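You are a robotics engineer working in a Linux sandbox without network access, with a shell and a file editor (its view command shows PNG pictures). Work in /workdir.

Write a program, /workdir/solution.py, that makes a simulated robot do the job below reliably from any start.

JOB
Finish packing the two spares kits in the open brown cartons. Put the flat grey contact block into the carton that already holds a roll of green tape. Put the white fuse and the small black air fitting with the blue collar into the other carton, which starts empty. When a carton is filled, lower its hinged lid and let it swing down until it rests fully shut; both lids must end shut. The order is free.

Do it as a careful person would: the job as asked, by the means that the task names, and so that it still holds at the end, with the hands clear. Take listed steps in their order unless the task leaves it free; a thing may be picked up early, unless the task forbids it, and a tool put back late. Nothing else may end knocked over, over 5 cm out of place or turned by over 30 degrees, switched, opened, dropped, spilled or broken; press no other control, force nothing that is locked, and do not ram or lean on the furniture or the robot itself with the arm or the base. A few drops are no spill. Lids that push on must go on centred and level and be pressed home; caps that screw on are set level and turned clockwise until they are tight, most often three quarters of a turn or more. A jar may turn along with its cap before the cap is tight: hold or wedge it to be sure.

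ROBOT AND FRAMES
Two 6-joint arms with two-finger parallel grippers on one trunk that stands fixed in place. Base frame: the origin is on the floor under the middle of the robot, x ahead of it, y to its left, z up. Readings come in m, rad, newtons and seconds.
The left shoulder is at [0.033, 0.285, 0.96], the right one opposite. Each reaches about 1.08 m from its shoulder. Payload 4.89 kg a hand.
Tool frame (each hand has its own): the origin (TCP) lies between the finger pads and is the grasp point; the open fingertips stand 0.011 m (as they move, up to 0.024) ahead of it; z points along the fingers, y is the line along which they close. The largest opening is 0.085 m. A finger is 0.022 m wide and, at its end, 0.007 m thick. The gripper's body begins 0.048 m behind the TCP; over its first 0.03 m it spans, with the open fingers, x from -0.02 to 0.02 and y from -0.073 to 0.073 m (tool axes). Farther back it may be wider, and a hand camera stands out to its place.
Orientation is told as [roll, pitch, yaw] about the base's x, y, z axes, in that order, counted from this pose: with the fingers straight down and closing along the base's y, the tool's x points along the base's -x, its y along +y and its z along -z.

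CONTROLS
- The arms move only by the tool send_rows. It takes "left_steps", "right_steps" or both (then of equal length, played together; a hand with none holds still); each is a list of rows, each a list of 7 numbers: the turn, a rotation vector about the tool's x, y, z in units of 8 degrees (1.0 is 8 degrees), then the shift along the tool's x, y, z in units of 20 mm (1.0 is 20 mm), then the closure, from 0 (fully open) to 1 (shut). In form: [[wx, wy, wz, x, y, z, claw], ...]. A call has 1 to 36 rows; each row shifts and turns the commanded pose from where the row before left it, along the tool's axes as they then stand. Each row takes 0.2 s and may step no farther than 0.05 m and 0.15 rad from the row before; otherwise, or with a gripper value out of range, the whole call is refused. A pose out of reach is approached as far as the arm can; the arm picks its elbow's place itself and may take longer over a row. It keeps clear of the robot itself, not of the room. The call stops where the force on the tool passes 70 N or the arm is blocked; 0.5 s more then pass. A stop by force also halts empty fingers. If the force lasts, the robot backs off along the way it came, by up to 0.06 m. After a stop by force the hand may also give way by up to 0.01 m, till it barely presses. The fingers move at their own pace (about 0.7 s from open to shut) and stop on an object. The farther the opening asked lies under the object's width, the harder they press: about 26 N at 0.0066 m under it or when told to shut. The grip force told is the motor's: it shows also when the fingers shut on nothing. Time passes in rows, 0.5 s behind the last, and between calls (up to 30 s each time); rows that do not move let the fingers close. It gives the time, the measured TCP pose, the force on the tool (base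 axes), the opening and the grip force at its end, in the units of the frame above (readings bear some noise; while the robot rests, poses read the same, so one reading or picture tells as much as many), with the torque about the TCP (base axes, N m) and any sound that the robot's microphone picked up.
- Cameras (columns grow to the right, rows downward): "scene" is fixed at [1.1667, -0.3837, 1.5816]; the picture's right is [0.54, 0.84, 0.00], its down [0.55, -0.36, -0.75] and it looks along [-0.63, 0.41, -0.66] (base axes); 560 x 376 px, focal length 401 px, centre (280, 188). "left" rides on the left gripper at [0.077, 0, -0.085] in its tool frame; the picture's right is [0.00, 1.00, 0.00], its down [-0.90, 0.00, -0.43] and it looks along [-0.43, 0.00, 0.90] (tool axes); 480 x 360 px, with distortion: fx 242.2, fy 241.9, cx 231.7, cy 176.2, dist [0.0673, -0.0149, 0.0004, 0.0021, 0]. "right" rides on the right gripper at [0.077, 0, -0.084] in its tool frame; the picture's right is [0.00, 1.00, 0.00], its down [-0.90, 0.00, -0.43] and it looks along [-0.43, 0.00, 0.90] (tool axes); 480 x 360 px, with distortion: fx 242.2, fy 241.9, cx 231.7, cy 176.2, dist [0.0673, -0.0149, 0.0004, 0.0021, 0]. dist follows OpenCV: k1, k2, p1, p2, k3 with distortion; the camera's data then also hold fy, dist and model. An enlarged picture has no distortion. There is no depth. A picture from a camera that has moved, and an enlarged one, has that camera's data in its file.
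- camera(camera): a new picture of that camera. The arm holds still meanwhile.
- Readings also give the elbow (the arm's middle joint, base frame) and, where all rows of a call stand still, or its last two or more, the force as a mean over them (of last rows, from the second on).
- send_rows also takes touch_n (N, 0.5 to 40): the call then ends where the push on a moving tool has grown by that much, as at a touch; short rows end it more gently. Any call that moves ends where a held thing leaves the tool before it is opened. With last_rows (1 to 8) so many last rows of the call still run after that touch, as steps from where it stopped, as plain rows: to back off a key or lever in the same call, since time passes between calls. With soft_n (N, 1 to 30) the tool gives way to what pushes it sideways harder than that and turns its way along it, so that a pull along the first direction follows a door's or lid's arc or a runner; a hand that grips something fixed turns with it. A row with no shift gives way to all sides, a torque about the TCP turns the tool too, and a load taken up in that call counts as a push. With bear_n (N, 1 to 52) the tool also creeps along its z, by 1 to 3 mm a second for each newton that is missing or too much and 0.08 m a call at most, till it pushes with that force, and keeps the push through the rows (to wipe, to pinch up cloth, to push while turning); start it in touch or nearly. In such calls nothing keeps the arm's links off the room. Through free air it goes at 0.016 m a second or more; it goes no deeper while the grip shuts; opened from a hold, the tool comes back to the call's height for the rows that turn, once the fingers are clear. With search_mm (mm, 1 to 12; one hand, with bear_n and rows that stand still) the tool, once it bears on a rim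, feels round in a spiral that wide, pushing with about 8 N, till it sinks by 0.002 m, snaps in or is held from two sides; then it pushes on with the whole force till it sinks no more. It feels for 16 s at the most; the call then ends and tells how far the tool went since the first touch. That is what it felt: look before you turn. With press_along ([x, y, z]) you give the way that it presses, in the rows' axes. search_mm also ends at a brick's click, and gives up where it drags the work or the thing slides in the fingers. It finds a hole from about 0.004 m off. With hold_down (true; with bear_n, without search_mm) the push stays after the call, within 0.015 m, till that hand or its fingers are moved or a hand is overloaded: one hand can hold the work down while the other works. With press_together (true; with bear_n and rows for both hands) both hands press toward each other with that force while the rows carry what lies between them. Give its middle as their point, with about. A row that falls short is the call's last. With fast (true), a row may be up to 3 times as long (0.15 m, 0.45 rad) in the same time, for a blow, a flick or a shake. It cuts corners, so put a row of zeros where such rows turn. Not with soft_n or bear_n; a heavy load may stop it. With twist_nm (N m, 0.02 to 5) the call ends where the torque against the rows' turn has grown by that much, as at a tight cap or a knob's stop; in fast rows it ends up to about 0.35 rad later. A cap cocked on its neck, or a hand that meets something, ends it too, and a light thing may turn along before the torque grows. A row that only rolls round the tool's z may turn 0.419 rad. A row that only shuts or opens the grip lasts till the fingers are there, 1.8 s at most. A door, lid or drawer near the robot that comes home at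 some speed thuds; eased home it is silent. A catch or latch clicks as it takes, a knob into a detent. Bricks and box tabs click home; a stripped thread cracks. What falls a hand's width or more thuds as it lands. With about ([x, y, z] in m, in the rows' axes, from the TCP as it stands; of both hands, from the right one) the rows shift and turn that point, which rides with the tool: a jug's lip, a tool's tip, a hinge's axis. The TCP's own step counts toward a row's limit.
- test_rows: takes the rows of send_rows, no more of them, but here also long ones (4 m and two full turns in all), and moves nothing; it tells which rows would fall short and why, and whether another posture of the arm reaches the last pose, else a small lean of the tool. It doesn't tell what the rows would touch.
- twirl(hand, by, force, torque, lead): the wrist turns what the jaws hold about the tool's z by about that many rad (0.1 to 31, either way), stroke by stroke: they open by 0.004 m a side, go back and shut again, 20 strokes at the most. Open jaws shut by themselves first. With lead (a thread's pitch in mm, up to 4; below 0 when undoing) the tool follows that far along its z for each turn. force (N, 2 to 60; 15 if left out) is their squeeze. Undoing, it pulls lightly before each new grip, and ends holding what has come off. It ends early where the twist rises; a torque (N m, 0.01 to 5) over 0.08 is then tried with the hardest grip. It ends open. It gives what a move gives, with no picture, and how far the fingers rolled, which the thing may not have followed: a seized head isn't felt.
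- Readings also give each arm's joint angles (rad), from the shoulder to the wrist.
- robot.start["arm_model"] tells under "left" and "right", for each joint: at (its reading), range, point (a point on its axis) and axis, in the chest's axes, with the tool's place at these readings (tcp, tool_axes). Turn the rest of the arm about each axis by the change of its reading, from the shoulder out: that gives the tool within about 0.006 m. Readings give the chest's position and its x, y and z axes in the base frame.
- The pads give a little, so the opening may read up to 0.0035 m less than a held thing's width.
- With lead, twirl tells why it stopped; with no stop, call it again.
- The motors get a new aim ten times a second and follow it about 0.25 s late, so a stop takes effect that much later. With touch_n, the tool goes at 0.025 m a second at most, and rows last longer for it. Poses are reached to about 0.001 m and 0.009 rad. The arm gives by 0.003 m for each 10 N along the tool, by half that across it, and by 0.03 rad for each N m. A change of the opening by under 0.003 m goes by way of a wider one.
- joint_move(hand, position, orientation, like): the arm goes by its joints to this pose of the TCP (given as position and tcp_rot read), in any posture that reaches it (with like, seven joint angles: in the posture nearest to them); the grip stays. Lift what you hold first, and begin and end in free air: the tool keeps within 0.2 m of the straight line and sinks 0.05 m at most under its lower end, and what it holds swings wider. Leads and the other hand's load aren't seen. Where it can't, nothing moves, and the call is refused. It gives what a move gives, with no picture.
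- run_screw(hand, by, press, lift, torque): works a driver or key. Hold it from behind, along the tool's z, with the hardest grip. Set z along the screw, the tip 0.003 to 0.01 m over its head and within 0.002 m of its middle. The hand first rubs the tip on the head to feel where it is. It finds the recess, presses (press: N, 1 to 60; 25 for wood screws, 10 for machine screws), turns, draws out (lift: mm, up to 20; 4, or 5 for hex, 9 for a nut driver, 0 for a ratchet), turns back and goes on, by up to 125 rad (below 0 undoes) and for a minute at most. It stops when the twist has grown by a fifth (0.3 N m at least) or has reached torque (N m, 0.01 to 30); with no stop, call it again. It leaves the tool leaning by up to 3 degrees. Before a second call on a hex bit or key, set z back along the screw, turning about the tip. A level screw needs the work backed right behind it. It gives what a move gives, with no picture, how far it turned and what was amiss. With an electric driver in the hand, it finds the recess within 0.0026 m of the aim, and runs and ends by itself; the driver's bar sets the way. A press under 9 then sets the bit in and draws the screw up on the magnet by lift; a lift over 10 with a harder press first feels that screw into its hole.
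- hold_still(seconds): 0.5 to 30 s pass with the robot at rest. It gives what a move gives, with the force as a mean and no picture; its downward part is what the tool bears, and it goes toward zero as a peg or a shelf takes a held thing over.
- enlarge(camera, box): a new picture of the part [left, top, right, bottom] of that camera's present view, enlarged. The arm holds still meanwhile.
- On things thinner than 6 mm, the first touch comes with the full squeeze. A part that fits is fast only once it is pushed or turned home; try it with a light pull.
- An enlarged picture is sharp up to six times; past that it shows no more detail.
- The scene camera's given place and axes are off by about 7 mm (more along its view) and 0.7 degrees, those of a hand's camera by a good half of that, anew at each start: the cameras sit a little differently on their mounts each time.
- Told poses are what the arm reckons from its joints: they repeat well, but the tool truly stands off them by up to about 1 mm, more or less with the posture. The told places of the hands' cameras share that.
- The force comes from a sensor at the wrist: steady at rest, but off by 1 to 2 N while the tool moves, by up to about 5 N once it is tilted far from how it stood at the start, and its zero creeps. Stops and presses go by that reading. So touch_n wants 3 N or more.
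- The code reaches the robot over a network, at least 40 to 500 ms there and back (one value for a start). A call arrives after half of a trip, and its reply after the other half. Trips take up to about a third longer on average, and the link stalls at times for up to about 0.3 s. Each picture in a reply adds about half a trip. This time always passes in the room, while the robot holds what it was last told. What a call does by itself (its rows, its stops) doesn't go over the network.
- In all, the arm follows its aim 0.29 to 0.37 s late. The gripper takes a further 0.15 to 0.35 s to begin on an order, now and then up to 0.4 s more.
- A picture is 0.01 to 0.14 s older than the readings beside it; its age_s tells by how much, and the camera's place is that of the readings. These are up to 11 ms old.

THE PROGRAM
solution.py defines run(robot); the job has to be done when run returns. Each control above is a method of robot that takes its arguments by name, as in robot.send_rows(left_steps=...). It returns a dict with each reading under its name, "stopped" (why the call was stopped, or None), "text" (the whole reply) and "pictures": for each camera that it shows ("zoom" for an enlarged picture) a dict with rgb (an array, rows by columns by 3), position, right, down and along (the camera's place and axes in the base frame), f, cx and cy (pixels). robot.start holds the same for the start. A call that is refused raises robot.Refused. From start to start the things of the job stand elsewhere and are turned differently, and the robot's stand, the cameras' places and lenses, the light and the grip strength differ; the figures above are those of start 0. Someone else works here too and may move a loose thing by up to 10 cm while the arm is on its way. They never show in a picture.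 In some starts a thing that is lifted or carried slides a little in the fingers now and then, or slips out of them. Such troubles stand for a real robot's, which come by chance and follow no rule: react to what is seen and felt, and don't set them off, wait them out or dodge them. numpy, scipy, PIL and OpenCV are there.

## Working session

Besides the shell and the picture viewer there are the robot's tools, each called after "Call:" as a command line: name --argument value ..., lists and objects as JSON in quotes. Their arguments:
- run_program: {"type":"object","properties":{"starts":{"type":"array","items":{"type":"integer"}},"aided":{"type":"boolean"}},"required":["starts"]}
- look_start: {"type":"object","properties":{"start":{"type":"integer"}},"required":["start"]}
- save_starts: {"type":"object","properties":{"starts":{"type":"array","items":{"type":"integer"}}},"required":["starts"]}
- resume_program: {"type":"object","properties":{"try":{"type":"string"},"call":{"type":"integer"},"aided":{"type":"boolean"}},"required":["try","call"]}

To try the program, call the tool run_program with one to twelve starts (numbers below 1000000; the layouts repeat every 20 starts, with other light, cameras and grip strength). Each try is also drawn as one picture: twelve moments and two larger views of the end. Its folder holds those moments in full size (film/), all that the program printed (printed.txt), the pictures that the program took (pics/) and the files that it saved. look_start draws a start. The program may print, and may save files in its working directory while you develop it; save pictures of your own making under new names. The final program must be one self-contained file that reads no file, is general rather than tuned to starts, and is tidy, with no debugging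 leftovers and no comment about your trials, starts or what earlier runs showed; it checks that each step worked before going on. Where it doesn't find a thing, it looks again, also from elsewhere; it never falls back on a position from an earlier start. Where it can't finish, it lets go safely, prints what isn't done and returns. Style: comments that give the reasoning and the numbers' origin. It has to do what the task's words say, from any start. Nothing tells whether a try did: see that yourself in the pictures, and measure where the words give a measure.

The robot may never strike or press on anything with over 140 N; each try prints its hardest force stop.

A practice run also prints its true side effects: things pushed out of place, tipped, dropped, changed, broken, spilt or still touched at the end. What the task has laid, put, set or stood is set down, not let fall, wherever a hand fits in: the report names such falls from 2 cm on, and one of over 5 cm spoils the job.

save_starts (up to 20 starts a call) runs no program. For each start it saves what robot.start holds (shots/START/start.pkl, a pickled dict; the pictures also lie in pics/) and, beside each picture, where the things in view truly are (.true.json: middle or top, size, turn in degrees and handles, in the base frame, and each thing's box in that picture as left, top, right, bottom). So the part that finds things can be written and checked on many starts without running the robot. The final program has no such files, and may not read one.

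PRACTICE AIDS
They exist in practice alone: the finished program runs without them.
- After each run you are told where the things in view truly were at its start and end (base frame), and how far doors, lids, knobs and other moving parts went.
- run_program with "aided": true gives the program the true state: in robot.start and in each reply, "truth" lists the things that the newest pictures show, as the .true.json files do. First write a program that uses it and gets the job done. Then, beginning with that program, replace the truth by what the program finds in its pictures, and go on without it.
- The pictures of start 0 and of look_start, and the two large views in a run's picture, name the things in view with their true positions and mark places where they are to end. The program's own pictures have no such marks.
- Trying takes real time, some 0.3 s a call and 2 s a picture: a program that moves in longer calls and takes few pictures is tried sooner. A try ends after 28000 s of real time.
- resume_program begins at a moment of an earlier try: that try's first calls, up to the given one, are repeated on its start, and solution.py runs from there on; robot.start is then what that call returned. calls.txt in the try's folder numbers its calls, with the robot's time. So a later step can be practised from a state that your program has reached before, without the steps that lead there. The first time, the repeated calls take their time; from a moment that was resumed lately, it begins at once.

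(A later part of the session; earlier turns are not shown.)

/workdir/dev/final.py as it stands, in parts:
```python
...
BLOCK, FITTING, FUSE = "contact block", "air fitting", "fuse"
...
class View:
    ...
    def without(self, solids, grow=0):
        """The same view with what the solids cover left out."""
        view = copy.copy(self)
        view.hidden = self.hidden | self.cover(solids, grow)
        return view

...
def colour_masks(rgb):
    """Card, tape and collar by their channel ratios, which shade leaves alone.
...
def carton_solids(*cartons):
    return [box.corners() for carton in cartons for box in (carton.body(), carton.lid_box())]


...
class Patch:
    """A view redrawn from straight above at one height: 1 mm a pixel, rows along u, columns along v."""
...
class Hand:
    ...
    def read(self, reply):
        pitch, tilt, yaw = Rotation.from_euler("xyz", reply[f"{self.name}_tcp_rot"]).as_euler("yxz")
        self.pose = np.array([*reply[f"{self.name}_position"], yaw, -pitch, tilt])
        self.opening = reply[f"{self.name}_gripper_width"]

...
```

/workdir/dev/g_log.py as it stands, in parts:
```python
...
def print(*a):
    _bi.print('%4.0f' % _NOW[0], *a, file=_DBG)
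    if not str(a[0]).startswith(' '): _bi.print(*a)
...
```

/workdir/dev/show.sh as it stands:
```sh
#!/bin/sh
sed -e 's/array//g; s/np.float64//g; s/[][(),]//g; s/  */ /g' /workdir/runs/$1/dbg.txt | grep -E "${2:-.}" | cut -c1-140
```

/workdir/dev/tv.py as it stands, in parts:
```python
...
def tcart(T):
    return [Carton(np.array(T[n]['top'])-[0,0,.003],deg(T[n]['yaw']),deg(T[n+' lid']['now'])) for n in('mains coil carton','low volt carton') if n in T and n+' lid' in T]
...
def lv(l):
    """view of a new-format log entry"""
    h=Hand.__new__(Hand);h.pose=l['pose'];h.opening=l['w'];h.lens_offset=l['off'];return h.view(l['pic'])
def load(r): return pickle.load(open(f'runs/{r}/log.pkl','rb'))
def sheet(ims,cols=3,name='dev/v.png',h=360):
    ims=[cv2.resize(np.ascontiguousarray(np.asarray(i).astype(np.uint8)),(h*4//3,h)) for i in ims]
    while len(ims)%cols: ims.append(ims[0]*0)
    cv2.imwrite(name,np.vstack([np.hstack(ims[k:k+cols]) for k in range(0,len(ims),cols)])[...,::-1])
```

Call:
run_program --starts '[54,62,64,67,77]' --aided true

```text
start 54: the program ran to its end; ended at 615 s after 290 calls; force stops 0; side effects: carton was pushed out of place; picture: runs/012_start54/film.png
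truly, at the start (base frame, m): contact block middle [0.69, 0.03, 0.808], turned -90.0 degrees; mains coil carton top [0.72, 0.2, 0.803], turned 0.0 degrees; mains coil carton lid middle [0.72, 0.308, 0.955], turned to 110.1 degrees (shut 0.0, open 150.0); fuse middle [0.71, -0.07, 0.807], turned -90.0 degrees; low volt carton top [0.7, -0.25, 0.803], turned 180.0 degrees; air fitting middle [0.79, -0.02, 0.811], turned -90.0 degrees; low volt carton lid middle [0.7, -0.359, 0.955], turned to 110.1 degrees (shut 0.0, open 150.0); carton middle [0.7, -0.25, 0.838], turned 180.0 degrees; carton middle [0.72, 0.2, 0.838], turned 0.0 degrees; insulating tape middle [0.72, 0.2, 0.812], turned -90.0 degrees
truly, at the end (base frame, m): mains coil carton lid middle [0.72, 0.197, 0.878], turned to -0.0 degrees (shut 0.0, open 150.0); fuse middle [0.706, -0.072, 0.807], turned 178.0 degrees; low volt carton top [0.695, -0.316, 0.803], turned -156.0 degrees; air fitting middle [0.692, -0.316, 0.811], turned -54.0 degrees; low volt carton lid middle [0.74, -0.415, 0.955], turned to 110.3 degrees (shut 0.0, open 150.0)
truly, parts that move: mains coil carton lid turns from 0 (shut) to 150 (open) degrees: 110.1 at the start, -0 to 110.1 on the way, -0 at the end; low volt carton lid turns from 0 (shut) to 150 (open) degrees: 110.1 at the start, 110.1 to 110.3 on the way, 110.3 at the end; stop button slides from 0 (shut) to 4 (open) mm: -0 at the start, -0 to -0 on the way, -0 at the end; pick button slides from 0 (shut) to 4 (open) mm: -0 at the start, -0 to -0 on the way, -0 at the end; run button slides from 0 (shut) to 4 (open) mm: -0 at the start, -0 to -0 on the way, -0 at the end; lower button slides from 0 (shut) to 4 (open) mm: -0 at the start, -0 to -0 on the way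, -0 at the end; test button slides from 0 (shut) to 4 (open) mm: -0 at the start, -0 to -0 on the way, -0 at the end; belt speed dial turns from -60 (shut) to 60 (open) degrees: 0 at the start, 0 to 0 on the way, 0 at the end
The contact block: test drop.
The air fitting: test drop.
The fuse: test drop.
The fuse: it met something on the way down.
The fuse: it met something on the way down.
The fuse: it met something on the way down.
The fuse: it met something on the way down.
The fuse: it met something on the way down.
The fuse: the carton without tape no longer stands where it did.
Not done: the fuse is not in the carton without tape; the lid of the carton without tape is not shut.
time 615.1

start 62: the program ran to its end; ended at 670 s after 332 calls; force stops 0; side effects: none; picture: runs/012_start62/film.png
truly, at the start (base frame, m): contact block middle [0.54, -0.02, 0.808], turned -90.0 degrees; mains coil carton top [0.57, 0.15, 0.803], turned 0.0 degrees; mains coil carton lid middle [0.57, 0.259, 0.955], turned to 110.1 degrees (shut 0.0, open 150.0); fuse middle [0.56, -0.12, 0.807], turned -90.0 degrees; low volt carton top [0.55, -0.3, 0.803], turned -180.0 degrees; air fitting middle [0.64, -0.07, 0.811], turned -90.0 degrees; low volt carton lid middle [0.55, -0.409, 0.955], turned to 110.1 degrees (shut 0.0, open 150.0); carton middle [0.55, -0.3, 0.838], turned -180.0 degrees; carton middle [0.57, 0.15, 0.838], turned 0.0 degrees; insulating tape middle [0.57, 0.15, 0.812], turned -90.0 degrees; stop button middle [0.72, -0.292, 0.858], slid to -0.0 (shut 0.0, open 0.004); pick button middle [0.72, -0.339, 0.858], slid to -0.0 (shut 0.0, open 0.004); run button middle [0.72, -0.245, 0.858], slid to -0.0 (shut 0.0, open 0.004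); lower button middle [0.72, -0.386, 0.858], slid to -0.0 (shut 0.0, open 0.004); test button middle [0.72, -0.433, 0.858], slid to -0.0 (shut 0.0, open 0.004); belt speed dial middle [0.77, -0.313, 0.861], turned to 0.0 degrees (shut -60.0, open 60.0)
truly, at the end (base frame, m): mains coil carton lid middle [0.57, 0.147, 0.878], turned to -0.0 degrees (shut 0.0, open 150.0); fuse middle [0.543, -0.179, 0.807], turned -160.0 degrees; low volt carton top [0.55, -0.3, 0.803], turned 180.0 degrees; air fitting middle [0.559, -0.303, 0.811], turned 75.0 degrees; low volt carton lid middle [0.55, -0.409, 0.955], turned to 110.3 degrees (shut 0.0, open 150.0); front clamp jaw middle [0.783, 0.471, 1.114], slid to -0.0 (shut -0.002, open 0.006); worn jaw pad middle [0.52, 0.39, 0.802], turned -90.0 degrees; lift head middle [0.827, 0.465, 1.189], slid to -0.0 (shut 0.0, open 0.094); carton middle [0.55, -0.3, 0.838], turned 180.0 degrees; ink pad middle [0.497, 0.618, 0.808], turned -90.0 degrees
truly, parts that move: mains coil carton lid turns from 0 (shut) to 150 (open) degrees: 110.1 at the start, -0 to 110.1 on the way, -0 at the end; low volt carton lid turns from 0 (shut) to 150 (open) degrees: 110.1 at the start, 110.1 to 110.3 on the way, 110.3 at the end; stop button slides from 0 (shut) to 4 (open) mm: -0 at the start, -0 to -0 on the way, -0 at the end; pick button slides from 0 (shut) to 4 (open) mm: -0 at the start, -0 to -0 on the way, -0 at the end; run button slides from 0 (shut) to 4 (open) mm: -0 at the start, -0 to -0 on the way, -0 at the end; lower button slides from 0 (shut) to 4 (open) mm: -0 at the start, -0 to -0 on the way, -0 at the end; test button slides from 0 (shut) to 4 (open) mm: -0 at the start, -0 to -0 on the way, -0 at the end; belt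 speed dial turns from -60 (shut) to 60 (open) degrees: 0 at the start, 0 to 0 on the way, 0 at the end
The contact block: test drop.
The contact block: it slipped out of the fingers.
The contact block: it slipped out of the fingers.
The air fitting: test drop.
The air fitting: it no longer lies where it did.
The fuse: test drop.
The fuse: it slipped out of the fingers.
The fuse: it met something on the way down.
The fuse: it met something on the way down.
The fuse: it met something on the way down.
The fuse: it met something on the way down.
The fuse: it met something on the way down.
The fuse: it met something on the way down.
Not done: the fuse is not in the carton without tape; the lid of the carton without tape is not shut.
time 669.7

start 64: the program ran to its end; ended at 261 s after 143 calls; force stops 0; side effects: none; picture: runs/012_start64/film.png
truly, at the start (base frame, m): contact block middle [0.69, -0.02, 0.808], turned -90.0 degrees; mains coil carton top [0.72, 0.15, 0.803], turned 0.0 degrees; mains coil carton lid middle [0.72, 0.258, 0.955], turned to 110.1 degrees (shut 0.0, open 150.0); fuse middle [0.71, -0.12, 0.807], turned -90.0 degrees; low volt carton top [0.7, -0.3, 0.803], turned 180.0 degrees; air fitting middle [0.79, -0.07, 0.811], turned -90.0 degrees; low volt carton lid middle [0.7, -0.409, 0.955], turned to 110.1 degrees (shut 0.0, open 150.0)
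truly, at the end (base frame, m): mains coil carton lid middle [0.72, 0.147, 0.878], turned to -0.0 degrees (shut 0.0, open 150.0); fuse middle [0.693, -0.296, 0.81], turned 180.0 degrees; low volt carton top [0.7, -0.3, 0.803], turned 180.0 degrees; air fitting middle [0.732, -0.299, 0.811], turned -68.0 degrees; low volt carton lid middle [0.7, -0.297, 0.878], turned to -0.0 degrees (shut 0.0, open 150.0)
truly, parts that move: mains coil carton lid turns from 0 (shut) to 150 (open) degrees: 110.1 at the start, -0 to 110.1 on the way, -0 at the end; low volt carton lid turns from 0 (shut) to 150 (open) degrees: 110.1 at the start, -0 to 110.1 on the way, -0 at the end; stop button slides from 0 (shut) to 4 (open) mm: -0 at the start, -0 to -0 on the way, -0 at the end; pick button slides from 0 (shut) to 4 (open) mm: -0 at the start, -0 to -0 on the way, -0 at the end; run button slides from 0 (shut) to 4 (open) mm: -0 at the start, -0 to -0 on the way, -0 at the end; lower button slides from 0 (shut) to 4 (open) mm: -0 at the start, -0 to -0 on the way, -0 at the end; test button slides from 0 (shut) to 4 (open) mm: -0 at the start, -0 to -0 on the way, -0 at the end; belt speed dial turns from -60 (shut) to 60 (open) degrees: 0 at the start, 0 to 0 on the way, 0 at the end
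The contact block: test drop.
The air fitting: test drop.
The air fitting: it no longer lies where it did.
The fuse: test drop.
Both kits are packed and shut.
time 260.5

start 67: the program ran to its end; ended at 346 s after 172 calls; force stops 0; side effects: none; picture: runs/012_start67/film.png
truly, at the start (base frame, m): contact block middle [0.69, 0.13, 0.808], turned -90.0 degrees; mains coil carton top [0.72, 0.3, 0.803], turned 0.0 degrees; mains coil carton lid middle [0.72, 0.409, 0.955], turned to 110.1 degrees (shut 0.0, open 150.0); fuse middle [0.71, 0.03, 0.807], turned -90.0 degrees; low volt carton top [0.7, -0.15, 0.803], turned -180.0 degrees; air fitting middle [0.79, 0.08, 0.811], turned -90.0 degrees; low volt carton lid middle [0.7, -0.259, 0.955], turned to 110.1 degrees (shut 0.0, open 150.0); carton middle [0.72, 0.3, 0.838], turned 0.0 degrees; insulating tape middle [0.72, 0.3, 0.812], turned -90.0 degrees
truly, at the end (base frame, m): mains coil carton lid middle [0.72, 0.297, 0.878], turned to -0.0 degrees (shut 0.0, open 150.0); fuse middle [0.692, -0.148, 0.81], turned 180.0 degrees; low volt carton top [0.7, -0.15, 0.803], turned 180.0 degrees; air fitting middle [0.727, -0.057, 0.808], turned -95.0 degrees; low volt carton lid middle [0.7, -0.259, 0.955], turned to 110.1 degrees (shut 0.0, open 150.0)
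truly, parts that move: mains coil carton lid turns from 0 (shut) to 150 (open) degrees: 110.1 at the start, -0 to 110.1 on the way, -0 at the end; low volt carton lid turns from 0 (shut) to 150 (open) degrees: 110.1 at the start, 110.1 to 110.1 on the way, 110.1 at the end; motor connector turns from 0 (shut) to 70 (open) degrees: 0 at the start, 0 to 0 on the way, 0 at the end; stop button slides from 0 (shut) to 4 (open) mm: -0 at the start, -0 to -0 on the way, -0 at the end; pick button slides from 0 (shut) to 4 (open) mm: -0 at the start, -0 to -0 on the way, -0 at the end; run button slides from 0 (shut) to 4 (open) mm: -0 at the start, -0 to -0 on the way, -0 at the end; lower button slides from 0 (shut) to 4 (open) mm: -0 at the start, -0 to -0 on the way, -0 at the end; test button slides from 0 (shut) to 4 (open) mm: -0 at the start, -0 to -0 on the way, -0 at the end
The contact block: test drop.
The air fitting: test drop.
The air fitting is nowhere to be seen on the bench.
The fuse: test drop.
Not done: the air fitting is not in the carton without tape; the lid of the carton without tape is not shut.
time 345.5

start 77: the program ran to its end; ended at 576 s after 303 calls; force stops 0; side effects: none; picture: runs/012_start77/film.png
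truly, at the start (base frame, m): contact block middle [0.54, -0.02, 0.808], turned -90.0 degrees; mains coil carton top [0.57, 0.15, 0.803], turned 0.0 degrees; mains coil carton lid middle [0.57, 0.259, 0.955], turned to 110.1 degrees (shut 0.0, open 150.0); fuse middle [0.56, -0.12, 0.807], turned -90.0 degrees; low volt carton top [0.55, -0.3, 0.803], turned -180.0 degrees; air fitting middle [0.64, -0.07, 0.811], turned -90.0 degrees; low volt carton lid middle [0.55, -0.409, 0.955], turned to 110.1 degrees (shut 0.0, open 150.0); carton middle [0.55, -0.3, 0.838], turned -180.0 degrees; carton middle [0.57, 0.15, 0.838], turned 0.0 degrees; stop button middle [0.72, -0.292, 0.858], slid to -0.0 (shut 0.0, open 0.004); pick button middle [0.72, -0.339, 0.858], slid to -0.0 (shut 0.0, open 0.004); run button middle [0.72, -0.245, 0.858], slid to -0.0 (shut 0.0, open 0.004); lower button middle [0.72, -0.386, 0.858], slid to -0.0 (shut 0.0, open 0.004); insulating tape middle [0.57, 0.15, 0.812], turned -90.0 degrees; test button middle [0.72, -0.433, 0.858], slid to -0.0 (shut 0.0, open 0.004); belt speed dial middle [0.77, -0.313, 0.861], turned to 0.0 degrees (shut -60.0, open 60.0)
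truly, at the end (base frame, m): mains coil carton lid middle [0.57, 0.147, 0.878], turned to -0.0 degrees (shut 0.0, open 150.0); fuse middle [0.537, -0.303, 0.81], turned 0.0 degrees; low volt carton top [0.55, -0.301, 0.803], turned 180.0 degrees; air fitting middle [0.584, -0.303, 0.814], turned 53.0 degrees; low volt carton lid middle [0.55, -0.298, 0.878], turned to -0.0 degrees (shut 0.0, open 150.0); worn jaw pad middle [0.52, 0.39, 0.802], turned -90.0 degrees; carton middle [0.55, -0.301, 0.838], turned 180.0 degrees
truly, parts that move: mains coil carton lid turns from 0 (shut) to 150 (open) degrees: 110.1 at the start, -0 to 110.2 on the way, -0 at the end; low volt carton lid turns from 0 (shut) to 150 (open) degrees: 110.1 at the start, -0 to 110.3 on the way, -0 at the end; stop button slides from 0 (shut) to 4 (open) mm: -0 at the start, -0 to -0 on the way, -0 at the end; pick button slides from 0 (shut) to 4 (open) mm: -0 at the start, -0 to -0 on the way, -0 at the end; run button slides from 0 (shut) to 4 (open) mm: -0 at the start, -0 to -0 on the way, -0 at the end; lower button slides from 0 (shut) to 4 (open) mm: -0 at the start, -0 to -0 on the way, -0 at the end; test button slides from 0 (shut) to 4 (open) mm: -0 at the start, -0 to -0 on the way, -0 at the end; belt speed dial turns from -60 (shut) to 60 (open) degrees: 0 at the start, 0 to 0 on the way, 0 at the end
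The contact block: test drop.
The air fitting: test drop.
The fuse: test drop.
The fuse: it met something on the way down.
The fuse: it met something on the way down.
The fuse: it met something on the way down.
The fuse: it met something on the way down.
The fuse: it met something on the way down.
The fuse: it slipped out of the fingers.
Both kits are packed and shut.
time 576.3
```

```bash
cd /workdir; dev/show.sh 012_start77 | sed -n '/DROP fuse/,$p' | grep -v -E 'shift|carton [0-9]' | head -34; echo; dev/show.sh 012_start54 | sed -n '/DROP air/,$p' | grep -v -E 'shift' | head -50
```

```text
 229 DROP fuse 23
 229 The fuse: test drop.
 232 TRUE fuse 0.587 -0.168 0.807 17.0 153
 236 #41 find fuse 0.11 588.6 -169.5 799.3 17 False err 1.6 -1.5 1.3 0 153 sc 68.0
 238 #42 find fuse 0.11 588.5 -168.8 799.3 17 False err 1.5 -0.8 1.3 0 153 sc 64.0
 238 plan right 51 75 -72.8 0. -90.4 0. 498.5 -301.8 824.2 5.0s
 256 touch 0.1 w 75.1
 266 touch 73.0 w 51.2
 266 The fuse: it met something on the way down.
 277 touch 2.2 w 50.8
 283 TRUE fuse 0.586 -0.17 0.807 18.0 150
 286 #48 find fuse 0.11 587.9 -170. 799.4 15 False err 1.9 -0. 2.4 -3 150 sc 63.0
 286 plan right 51 75 -74.6 0. -90.4 0. 498.7 -301.9 824.3 4.5s
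 304 touch 0.1 w 75.1
 314 touch 72.0 w 51.2
 314 The fuse: it met something on the way down.
 325 touch -0.4 w 51.2
 331 TRUE fuse 0.586 -0.169 0.807 17.0 160
 334 #54 find fuse 0.11 587.4 -169.4 799.5 17 False err 1.4 -0.4 1.5 0 160 sc 63.0
 334 plan right 51 75 -73.4 0. -90.4 0. 498.6 -301.8 824.4 4.5s
 351 touch -0.0 w 74.8
 361 touch 72.8 w 51.2
 361 The fuse: it met something on the way down.
 372 touch 0.1 w 51.2
 379 TRUE fuse 0.586 -0.169 0.807 17.0 163
 382 #60 find fuse 0.11 588.6 -168.9 799.5 17 False err 2.6 0.1 0.5 0 163 sc 63.0
 382 plan right 51 75 -73. 0. -90.4 0. 498.2 -301.9 824.4 4.8s
 400 touch -0.1 w 75.1
 409 touch 73.0 w 50.8
 409 The fuse: it met something on the way down.
 421 touch 0.3 w 50.8
 427 TRUE fuse 0.592 -0.186 0.807 17.0 24
 429 #66 find fuse 0.11 593.2 -185.2 799.4 13 False err 1.2 0.8 1.4 -4 24 sc 61.0
 429 plan right 51 75 -76.7 10. -90.4 10. 498.6 -299.7 825.9 4.0s

 182 DROP air fitting 19
 182 The air fitting: test drop.
 185 TRUE air f 0.765 -0.145 0.808 -37.0 98
 185 #26 carton 700.1 -252.5 800.2 180.5 109.4 0.99
 190 #28 find air f 0.11 766.4 -145. 800.1 36 False err 1.4 0. 6.1 73 98 sc 0
 193 #29 find air f 0.11 767.7 -144.4 800.1 45 False err 2.7 0.6 6.1 82 98 sc 0
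 193 plan right 18 42 45.4 5. 0.5 10. 695.2 -252.5 830. 3.7s
 210 touch -0.3 w 42.2
 217 #30 carton 699.3 -251.4 800.3 181. 101.9 1.0
 225 touch -0.2 w 17.2
 230 TRUE air f 0.696 -0.252 0.811 -81.0 97
 230 #31 carton 698.9 -253. 800. 181.1 109.3 1.0
 234 #33 find fuse 0.19 712.3 -74.8 799.9 89 False err 1.3 -3.8 -0.1 0 0 sc 67.0
 238 #34 find fuse 0.11 712.5 -72.9 799.9 -88 False err 1.5 -1.9 -0.1 3 0 sc 71.0
 238 plan right 14 38 -88.1 0. 1.1 0. 639.9 -254.1 828.3 5.1s
 257 touch 0.3 w 37.6
 265 DROP fuse 19
 265 The fuse: test drop.
 268 TRUE fuse 0.722 -0.144 0.807 50.0 176
 268 #37 carton 698.9 -253. 800.2 181.1 109.4 1.0
 272 #39 find fuse 0.11 724.3 -144.5 800.1 40 False err 2.3 -0.5 0.1 -10 176 sc 57.0
 275 #40 find fuse 0.11 723.4 -143.6 800.1 45 False err 1.4 0.4 0.1 -5 176 sc 64.0
 275 plan right None 5.0s
 275 plan left None 5.1s
 275 plan right 14 26 45. -20. 0. -20. 726.1 -63.6 827.9 0.7s
 299 touch 0.1 w 26.1
 314 touch -0.3 w 13.9
 319 TRUE fuse 0.712 -0.066 0.807 0.0 163
 319 #43 find fuse 0.11 713.8 -66.6 800.2 2 False err 1.8 -0.6 1.2 2 163 sc 68.0
 319 plan right 14 38 1.8 0. 1.1 0. 640. -254.2 828.7 5.1s
 338 touch -0.4 w 38.0
 346 #46 carton 699.1 -250.8 799.9 181.2 106.1 0.98
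 349 touch 71.9 w 14.5
 349 The fuse: it met something on the way down.
 361 touch 0.1 w 13.9
 367 TRUE fuse 0.711 -0.066 0.807 2.0 180
 367 TRUE air f 0.696 -0.252 0.811 -81.0 98
 367 #47 carton 698.8 -252.9 800.3 181.1 109.4 1.0
 370 #49 find fuse 0.11 712.7 -66.7 799.8 3 False err 1.7 -0.7 -0.2 1 180 sc 66.0
 370 plan right 14 38 3.4 0. 1.1 0. 639.8 -254. 828.3 4.5s
 388 touch 0.1 w 38.3
 396 #52 carton 699.2 -250.8 799.6 181.1 106.5 0.98
 399 touch 72.7 w 13.9
 399 The fuse: it met something on the way down.
 411 touch 0.4 w 13.9
 417 TRUE fuse 0.711 -0.067 0.807 3.0 180
 417 #53 carton 698.9 -252.7 800.1 181.1 109.5 1.0
 420 #55 find fuse 0.11 712.5 -67.5 799.9 5 False err 1.5 -0.5 -0.1 2 180 sc 66.0
 420 plan right 14 38 5.1 0. 1.1 0. 639.9 -253.8 828.4 4.4s
 438 touch 0.0 w 38.3
```

View /workdir/runs/012_start54/film.png

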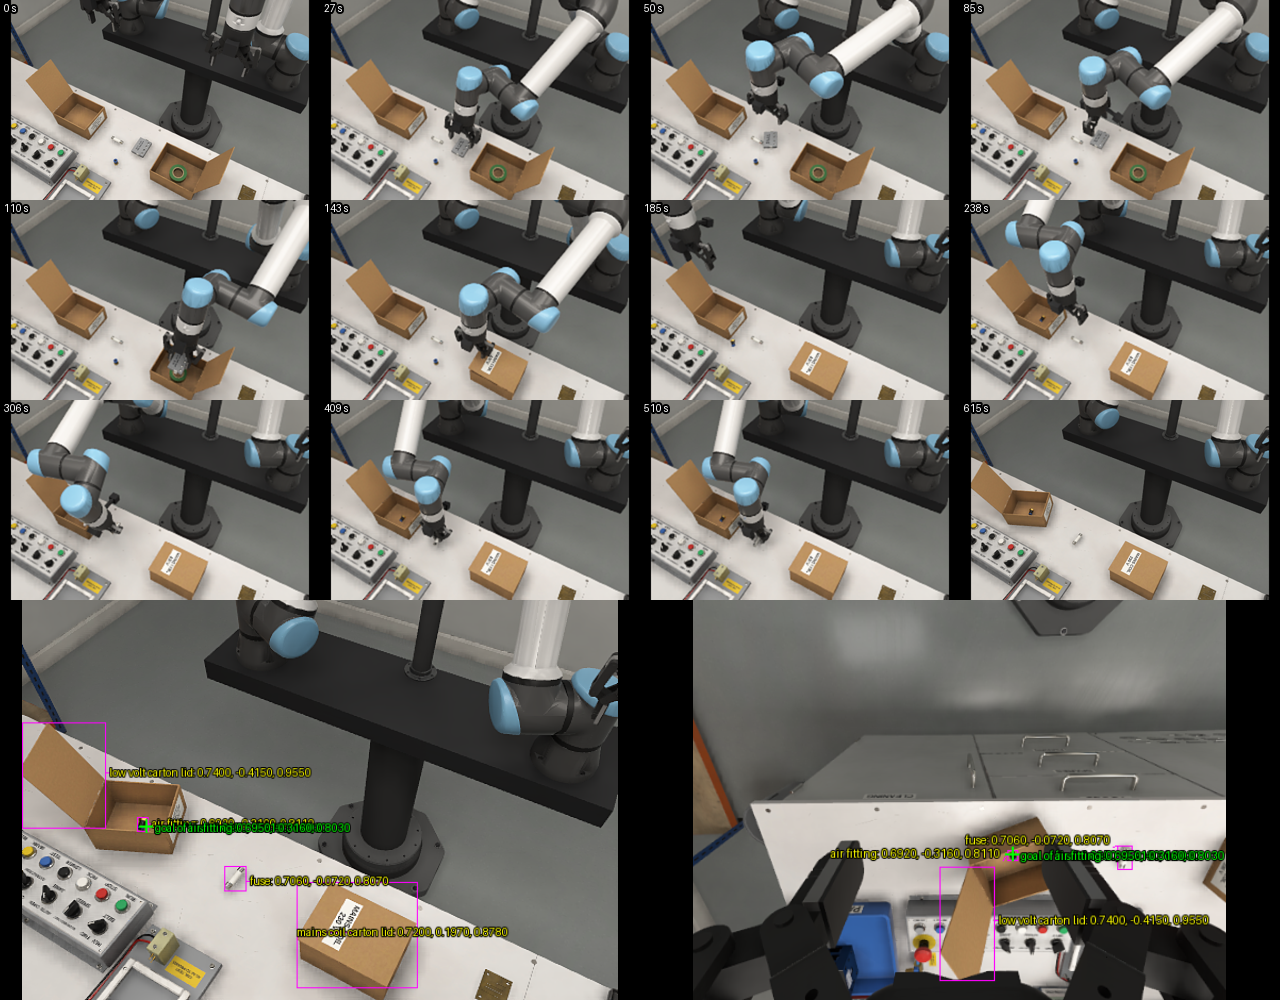

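```bash
cd /workdir; dev/show.sh 012_start54 | tail -22; tail -24 runs/012_start54/moves.txt | sed -e "s/'//g; s/gripper_//g; s/right_steps/R/; s/position: //; s/tcp_rot: //" | cut -c1-150 | head -16; dev/show.sh 012_start67 | sed -n '/DROP air/,$p' | head -9
cat > dev/t1.py <<'E'
exec(open('dev/tv.py').read())
L=load('012_start67')
S=[k for k,l in enumerate(L) if l.get('tag')=='find' and l['name']==FITTING];print(S)
sheet([L[k]['pic']['rgb'] for k in S[2:5]])
E
python3 dev/t1.py
```

```text
 529 #68 shift 2.6 1.2 true -1.1 1.2 sc 62.0
 536 touch -0.1 w 38.0
 537 #69 shift 5. 0.6 true -1. 0.4 sc 56.0
 544 #70 carton 699.2 -250.8 799.7 181.2 106.2 0.98
 547 touch 73.0 w 13.9
 547 The fuse: it met something on the way down.
 559 touch 1.0 w 13.5
 564 TRUE fuse 0.711 -0.068 0.807 8.0 180
 564 #71 carton 699. -253.1 799.9 181.1 109.5 1.0
 568 #73 find fuse 0.11 713. -69.2 799.9 8 False err 2. -1.2 -0.1 0 180 sc 71.0
 568 plan right 14 38 7.9 0. 1.1 0. 640. -254.2 828.4 5.8s
 581 #74 shift 2.2 0.7 true -2. 1.2 sc 60.0
 587 touch 0.1 w 37.6
 588 #75 shift 3.5 0.7 true -2. 0.9 sc 55.0
 596 TRUE air f 0.692 -0.316 0.811 -54.0 98
 596 #76 carton 669.3 -225.3 800.6 182.7 112.2 0.0
 596 The fuse: the carton without tape no longer stands where it did.
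 604 touch 46.6 w 13.9
 610 TRUE fuse 0.706 -0.072 0.807 178.0 10
 610 #77 carton 695.5 -319.3 801.6 205. 108.2 1.0
 615 Not done: the fuse is not in the carton without tape; the lid of the carton without tape is not shut.
 615 time 615.1
259 {R: 1} {[0.6398, -0.2534, 0.9196], [0.0, -0.002, 0.014], force: [-1.0, 0.8, 1.3], width: 0.0139, force: 24.5}
260 {R: 13} {[0.7057, -0.0696, 0.9212], [0.004, -0.003, 0.136], force: [-1.3, 1.0, 2.1], width: 0.0135, force: 24.6}
261 {R: 23, touch_n: 4} {[0.7055, -0.0695, 0.8315], [0.0, 0.005, 0.134], force: [-0.4, 0.9, 2.3], width: 0.0135, force: 24.3}
262 {R: 13, touch_n: 3} {[0.7055, -0.0695, 0.8264], [0.0, 0.005, 0.134], force: [-1.1, 0.7, 2.9], width: 0.0135, force: 25.0}
263 {R: 1} {[0.7055, -0.0695, 0.8264], [0.0, 0.005, 0.134], force: [-0.7, 0.8, 1.7], mean force: [-0.53, 0.72, 2.12], width: 0.038, force: 0.0}
264 {R: 5} {[0.7054, -0.0693, 0.9217], [0.0, 0.005, 0.134], force: [-0.3, 0.8, 1.1], width: 0.038, force: 0.1}
265 {R: 7} {[0.6992, -0.2524, 1.13], [-0.002, 0.0, 0.009], force: [-0.4, 1.4, 1.4], width: 0.0848, force: 0.1}
268 {R: 7} {[0.7147, -0.0681, 0.9697], [-0.005, 0.0, 0.0], force: [-0.9, 0.8, 2.1], width: 0.0848, force: 0.0}
270 {R: 2} {[0.7066, -0.0709, 0.9209], [0.002, -0.004, 0.134], force: [-0.8, 0.7, 1.6], width: 0.0376, force: 0.1}
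271 {R: 13, touch_n: 4} {[0.7059, -0.0696, 0.8589], [-0.002, 0.005, 0.134], force: [-1.0, 0.3, 1.6], width: 0.0376, force: 0.1}
273 {R: 1} {[0.7061, -0.0695, 0.8613], [0.002, -0.004, 0.134], force: [-0.9, 0.7, 1.4], width: 0.0376, force: 0.1}
274 {R: 9, touch_n: 4} {[0.7056, -0.0694, 0.8286], [0.002, -0.002, 0.143], force: [-0.6, 0.7, 1.8], width: 0.0376, force: 0.1}
275 {R: 12, touch_n: 3} {[0.7056, -0.0694, 0.8229], [0.0, 0.005, 0.136], force: [0.0, 0.1, 3.2], width: 0.0376, force: 0.3}
276 {R: 1} {[0.7064, -0.07, 0.8251], [0.002, -0.002, 0.143], force: [-0.9, 0.9, 1.5], width: 0.0376, force: 0.0}
278 {R: 1} {[0.7064, -0.07, 0.825], [0.002, -0.002, 0.145], force: [-1.0, 0.8, 1.6], mean force: [-0.82, 0.83, 1.85], width: 0.0135, force: 24.9}
279 {R: 21} {[0.6399, -0.254, 0.9215], [0.0, 0.002, 0.016], force: [-0.7, 0.3, 2.3], width: 0.0139, force: 25.1}
 199 DROP air fitting 9
 199 The air fitting: test drop.
 202 TRUE air f 0.727 -0.057 0.808 -95.0 98
 202 #26 carton 701.2 -148.2 799. 179.8 110.4 1.0
 206 #28 find air f 0.11 None err None sc 0
 209 #29 find air f 0.19 None err None sc 0
 211 #30 find air f 0.19 None err None sc 0
 213 #31 find air f 0.19 None err None sc 0
 216 #32 find air f 0.19 None err None sc 0
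[22, 23, 28, 29, 30, 31, 32, 33, 34, 35, 36, 37, 38, 39, 40, 41, 42, 43]
```

View /workdir/dev/v.png

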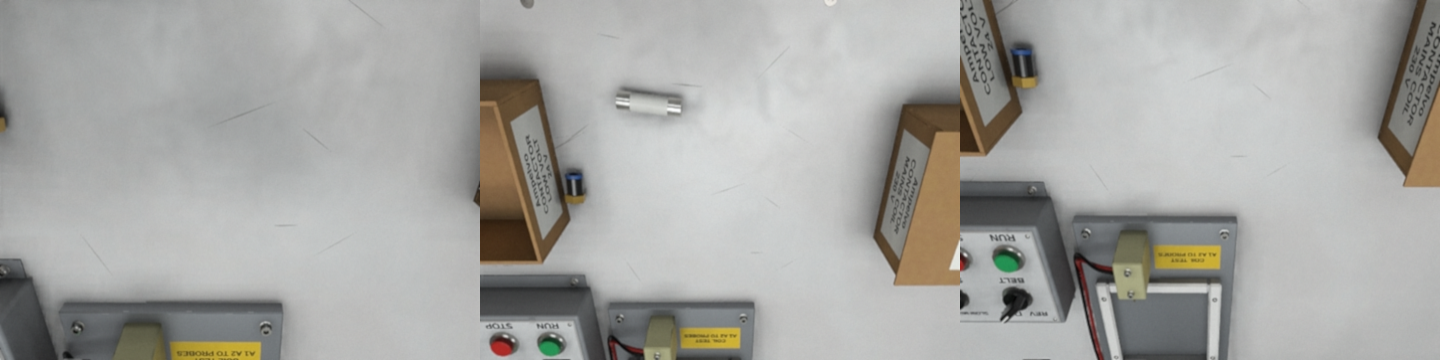

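```bash
cd /workdir; cat > dev/t1.py <<'E'
exec(open('dev/tv.py').read())
L=load('012_start54')
for k in (70,76):
    t=L[k]['truth'][FUSE];print({k:t[k] for k in ('centre','yaw','tilt','foot_top_z')},L[k]['pose'][:3]*1e3)
M=load('012_start67');C=tcart(M[29]['truth']);ims=[]
for k in (29,30):
    v=lv(M[k]).without(carton_solids(*C),6);p=Patch(v,np.array([.727,-.057,.824]),0,.04)
    b=colour_masks(p.rgb)['blue'];print(b.sum(),(b&p.seen).sum(),(b&ndimage.binary_dilation(~p.seen,iterations=3)).sum(),p.rgb[b].mean(0))
    im=np.clip(p.rgb*200,0,255);im[~p.seen]*=.5;ims.append(im)
im=im.copy();im[b]=[255,0,0]
sheet([L[70]['pic']['rgb'],L[76]['pic']['rgb'],ims[0],im],4,h=300)
E
python3 dev/t1.py;  tail -9 runs/012_start54/moves.txt | sed -e "s/'//g; s/gripper_//g; s/right_steps/R/; s/position: //; s/tcp_rot: //" | cut -c1-150
```

```text
{'centre': [0.646, -0.253, 0.901], 'yaw': 1.0, 'tilt': 179, 'foot_top_z': [0.894, 0.908]} [ 639.9 -253.4  920. ]
{'centre': [0.62, -0.254, 0.875], 'yaw': -180.0, 'tilt': 67, 'foot_top_z': [0.849, 0.902]} [ 639.9 -254.   921.5]
66 47 33 [0.23 0.3  0.44]
57 47 23 [0.24 0.31 0.47]
279 {R: 21} {[0.6399, -0.254, 0.9215], [0.0, 0.002, 0.016], force: [-0.7, 0.3, 2.3], width: 0.0139, force: 25.1}
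281 {R: 1} {[0.6397, -0.2537, 0.9213], [0.0, 0.002, 0.016], force: [-0.2, 1.1, 1.7], mean force: [-0.15, 0.85, 1.6], width: 0.0139, force: 24.7}
282 {R: 12} {[0.7061, -0.0698, 0.9193], [0.0, -0.002, 0.138], force: [-0.6, 1.0, 1.7], width: 0.0139, force: 24.3}
283 {R: 22, touch_n: 4} {[0.7065, -0.0699, 0.8721], [0.0, -0.002, 0.138], force: [-0.4, 0.2, 2.7], width: 0.0139, force: 24.8}
284 {R: 1} {[0.7064, -0.0699, 0.872], [0.0, -0.002, 0.138], force: [-1.3, 0.6, 2.3], mean force: [-1.01, 0.46, 2.33], width: 0.0376, force: 0.1}
285 {R: 5} {[0.7061, -0.07, 0.9671], [0.0, -0.002, 0.138], force: [0.0, 0.5, 2.0], width: 0.0376, force: 0.1}
286 {R: 7} {[0.6992, -0.2529, 1.1305], [0.005, 0.0, -0.001], force: [-0.7, 1.0, 2.1], width: 0.0851, force: 0.0}
289 {R: 1} {[0.6993, -0.2529, 1.1305], [0.003, 0.002, -0.001], force: [-0.7, 0.9, 1.8], mean force: [-0.48, 0.77, 1.68], width: 0.0851, force: 0.0}
290 {R: 10} {[0.3996, -0.4491, 1.2002], [-0.004, -0.002, 0.0], force: [-0.3, 1.6, 2.4], width: 0.0851, force: 0.1}
```

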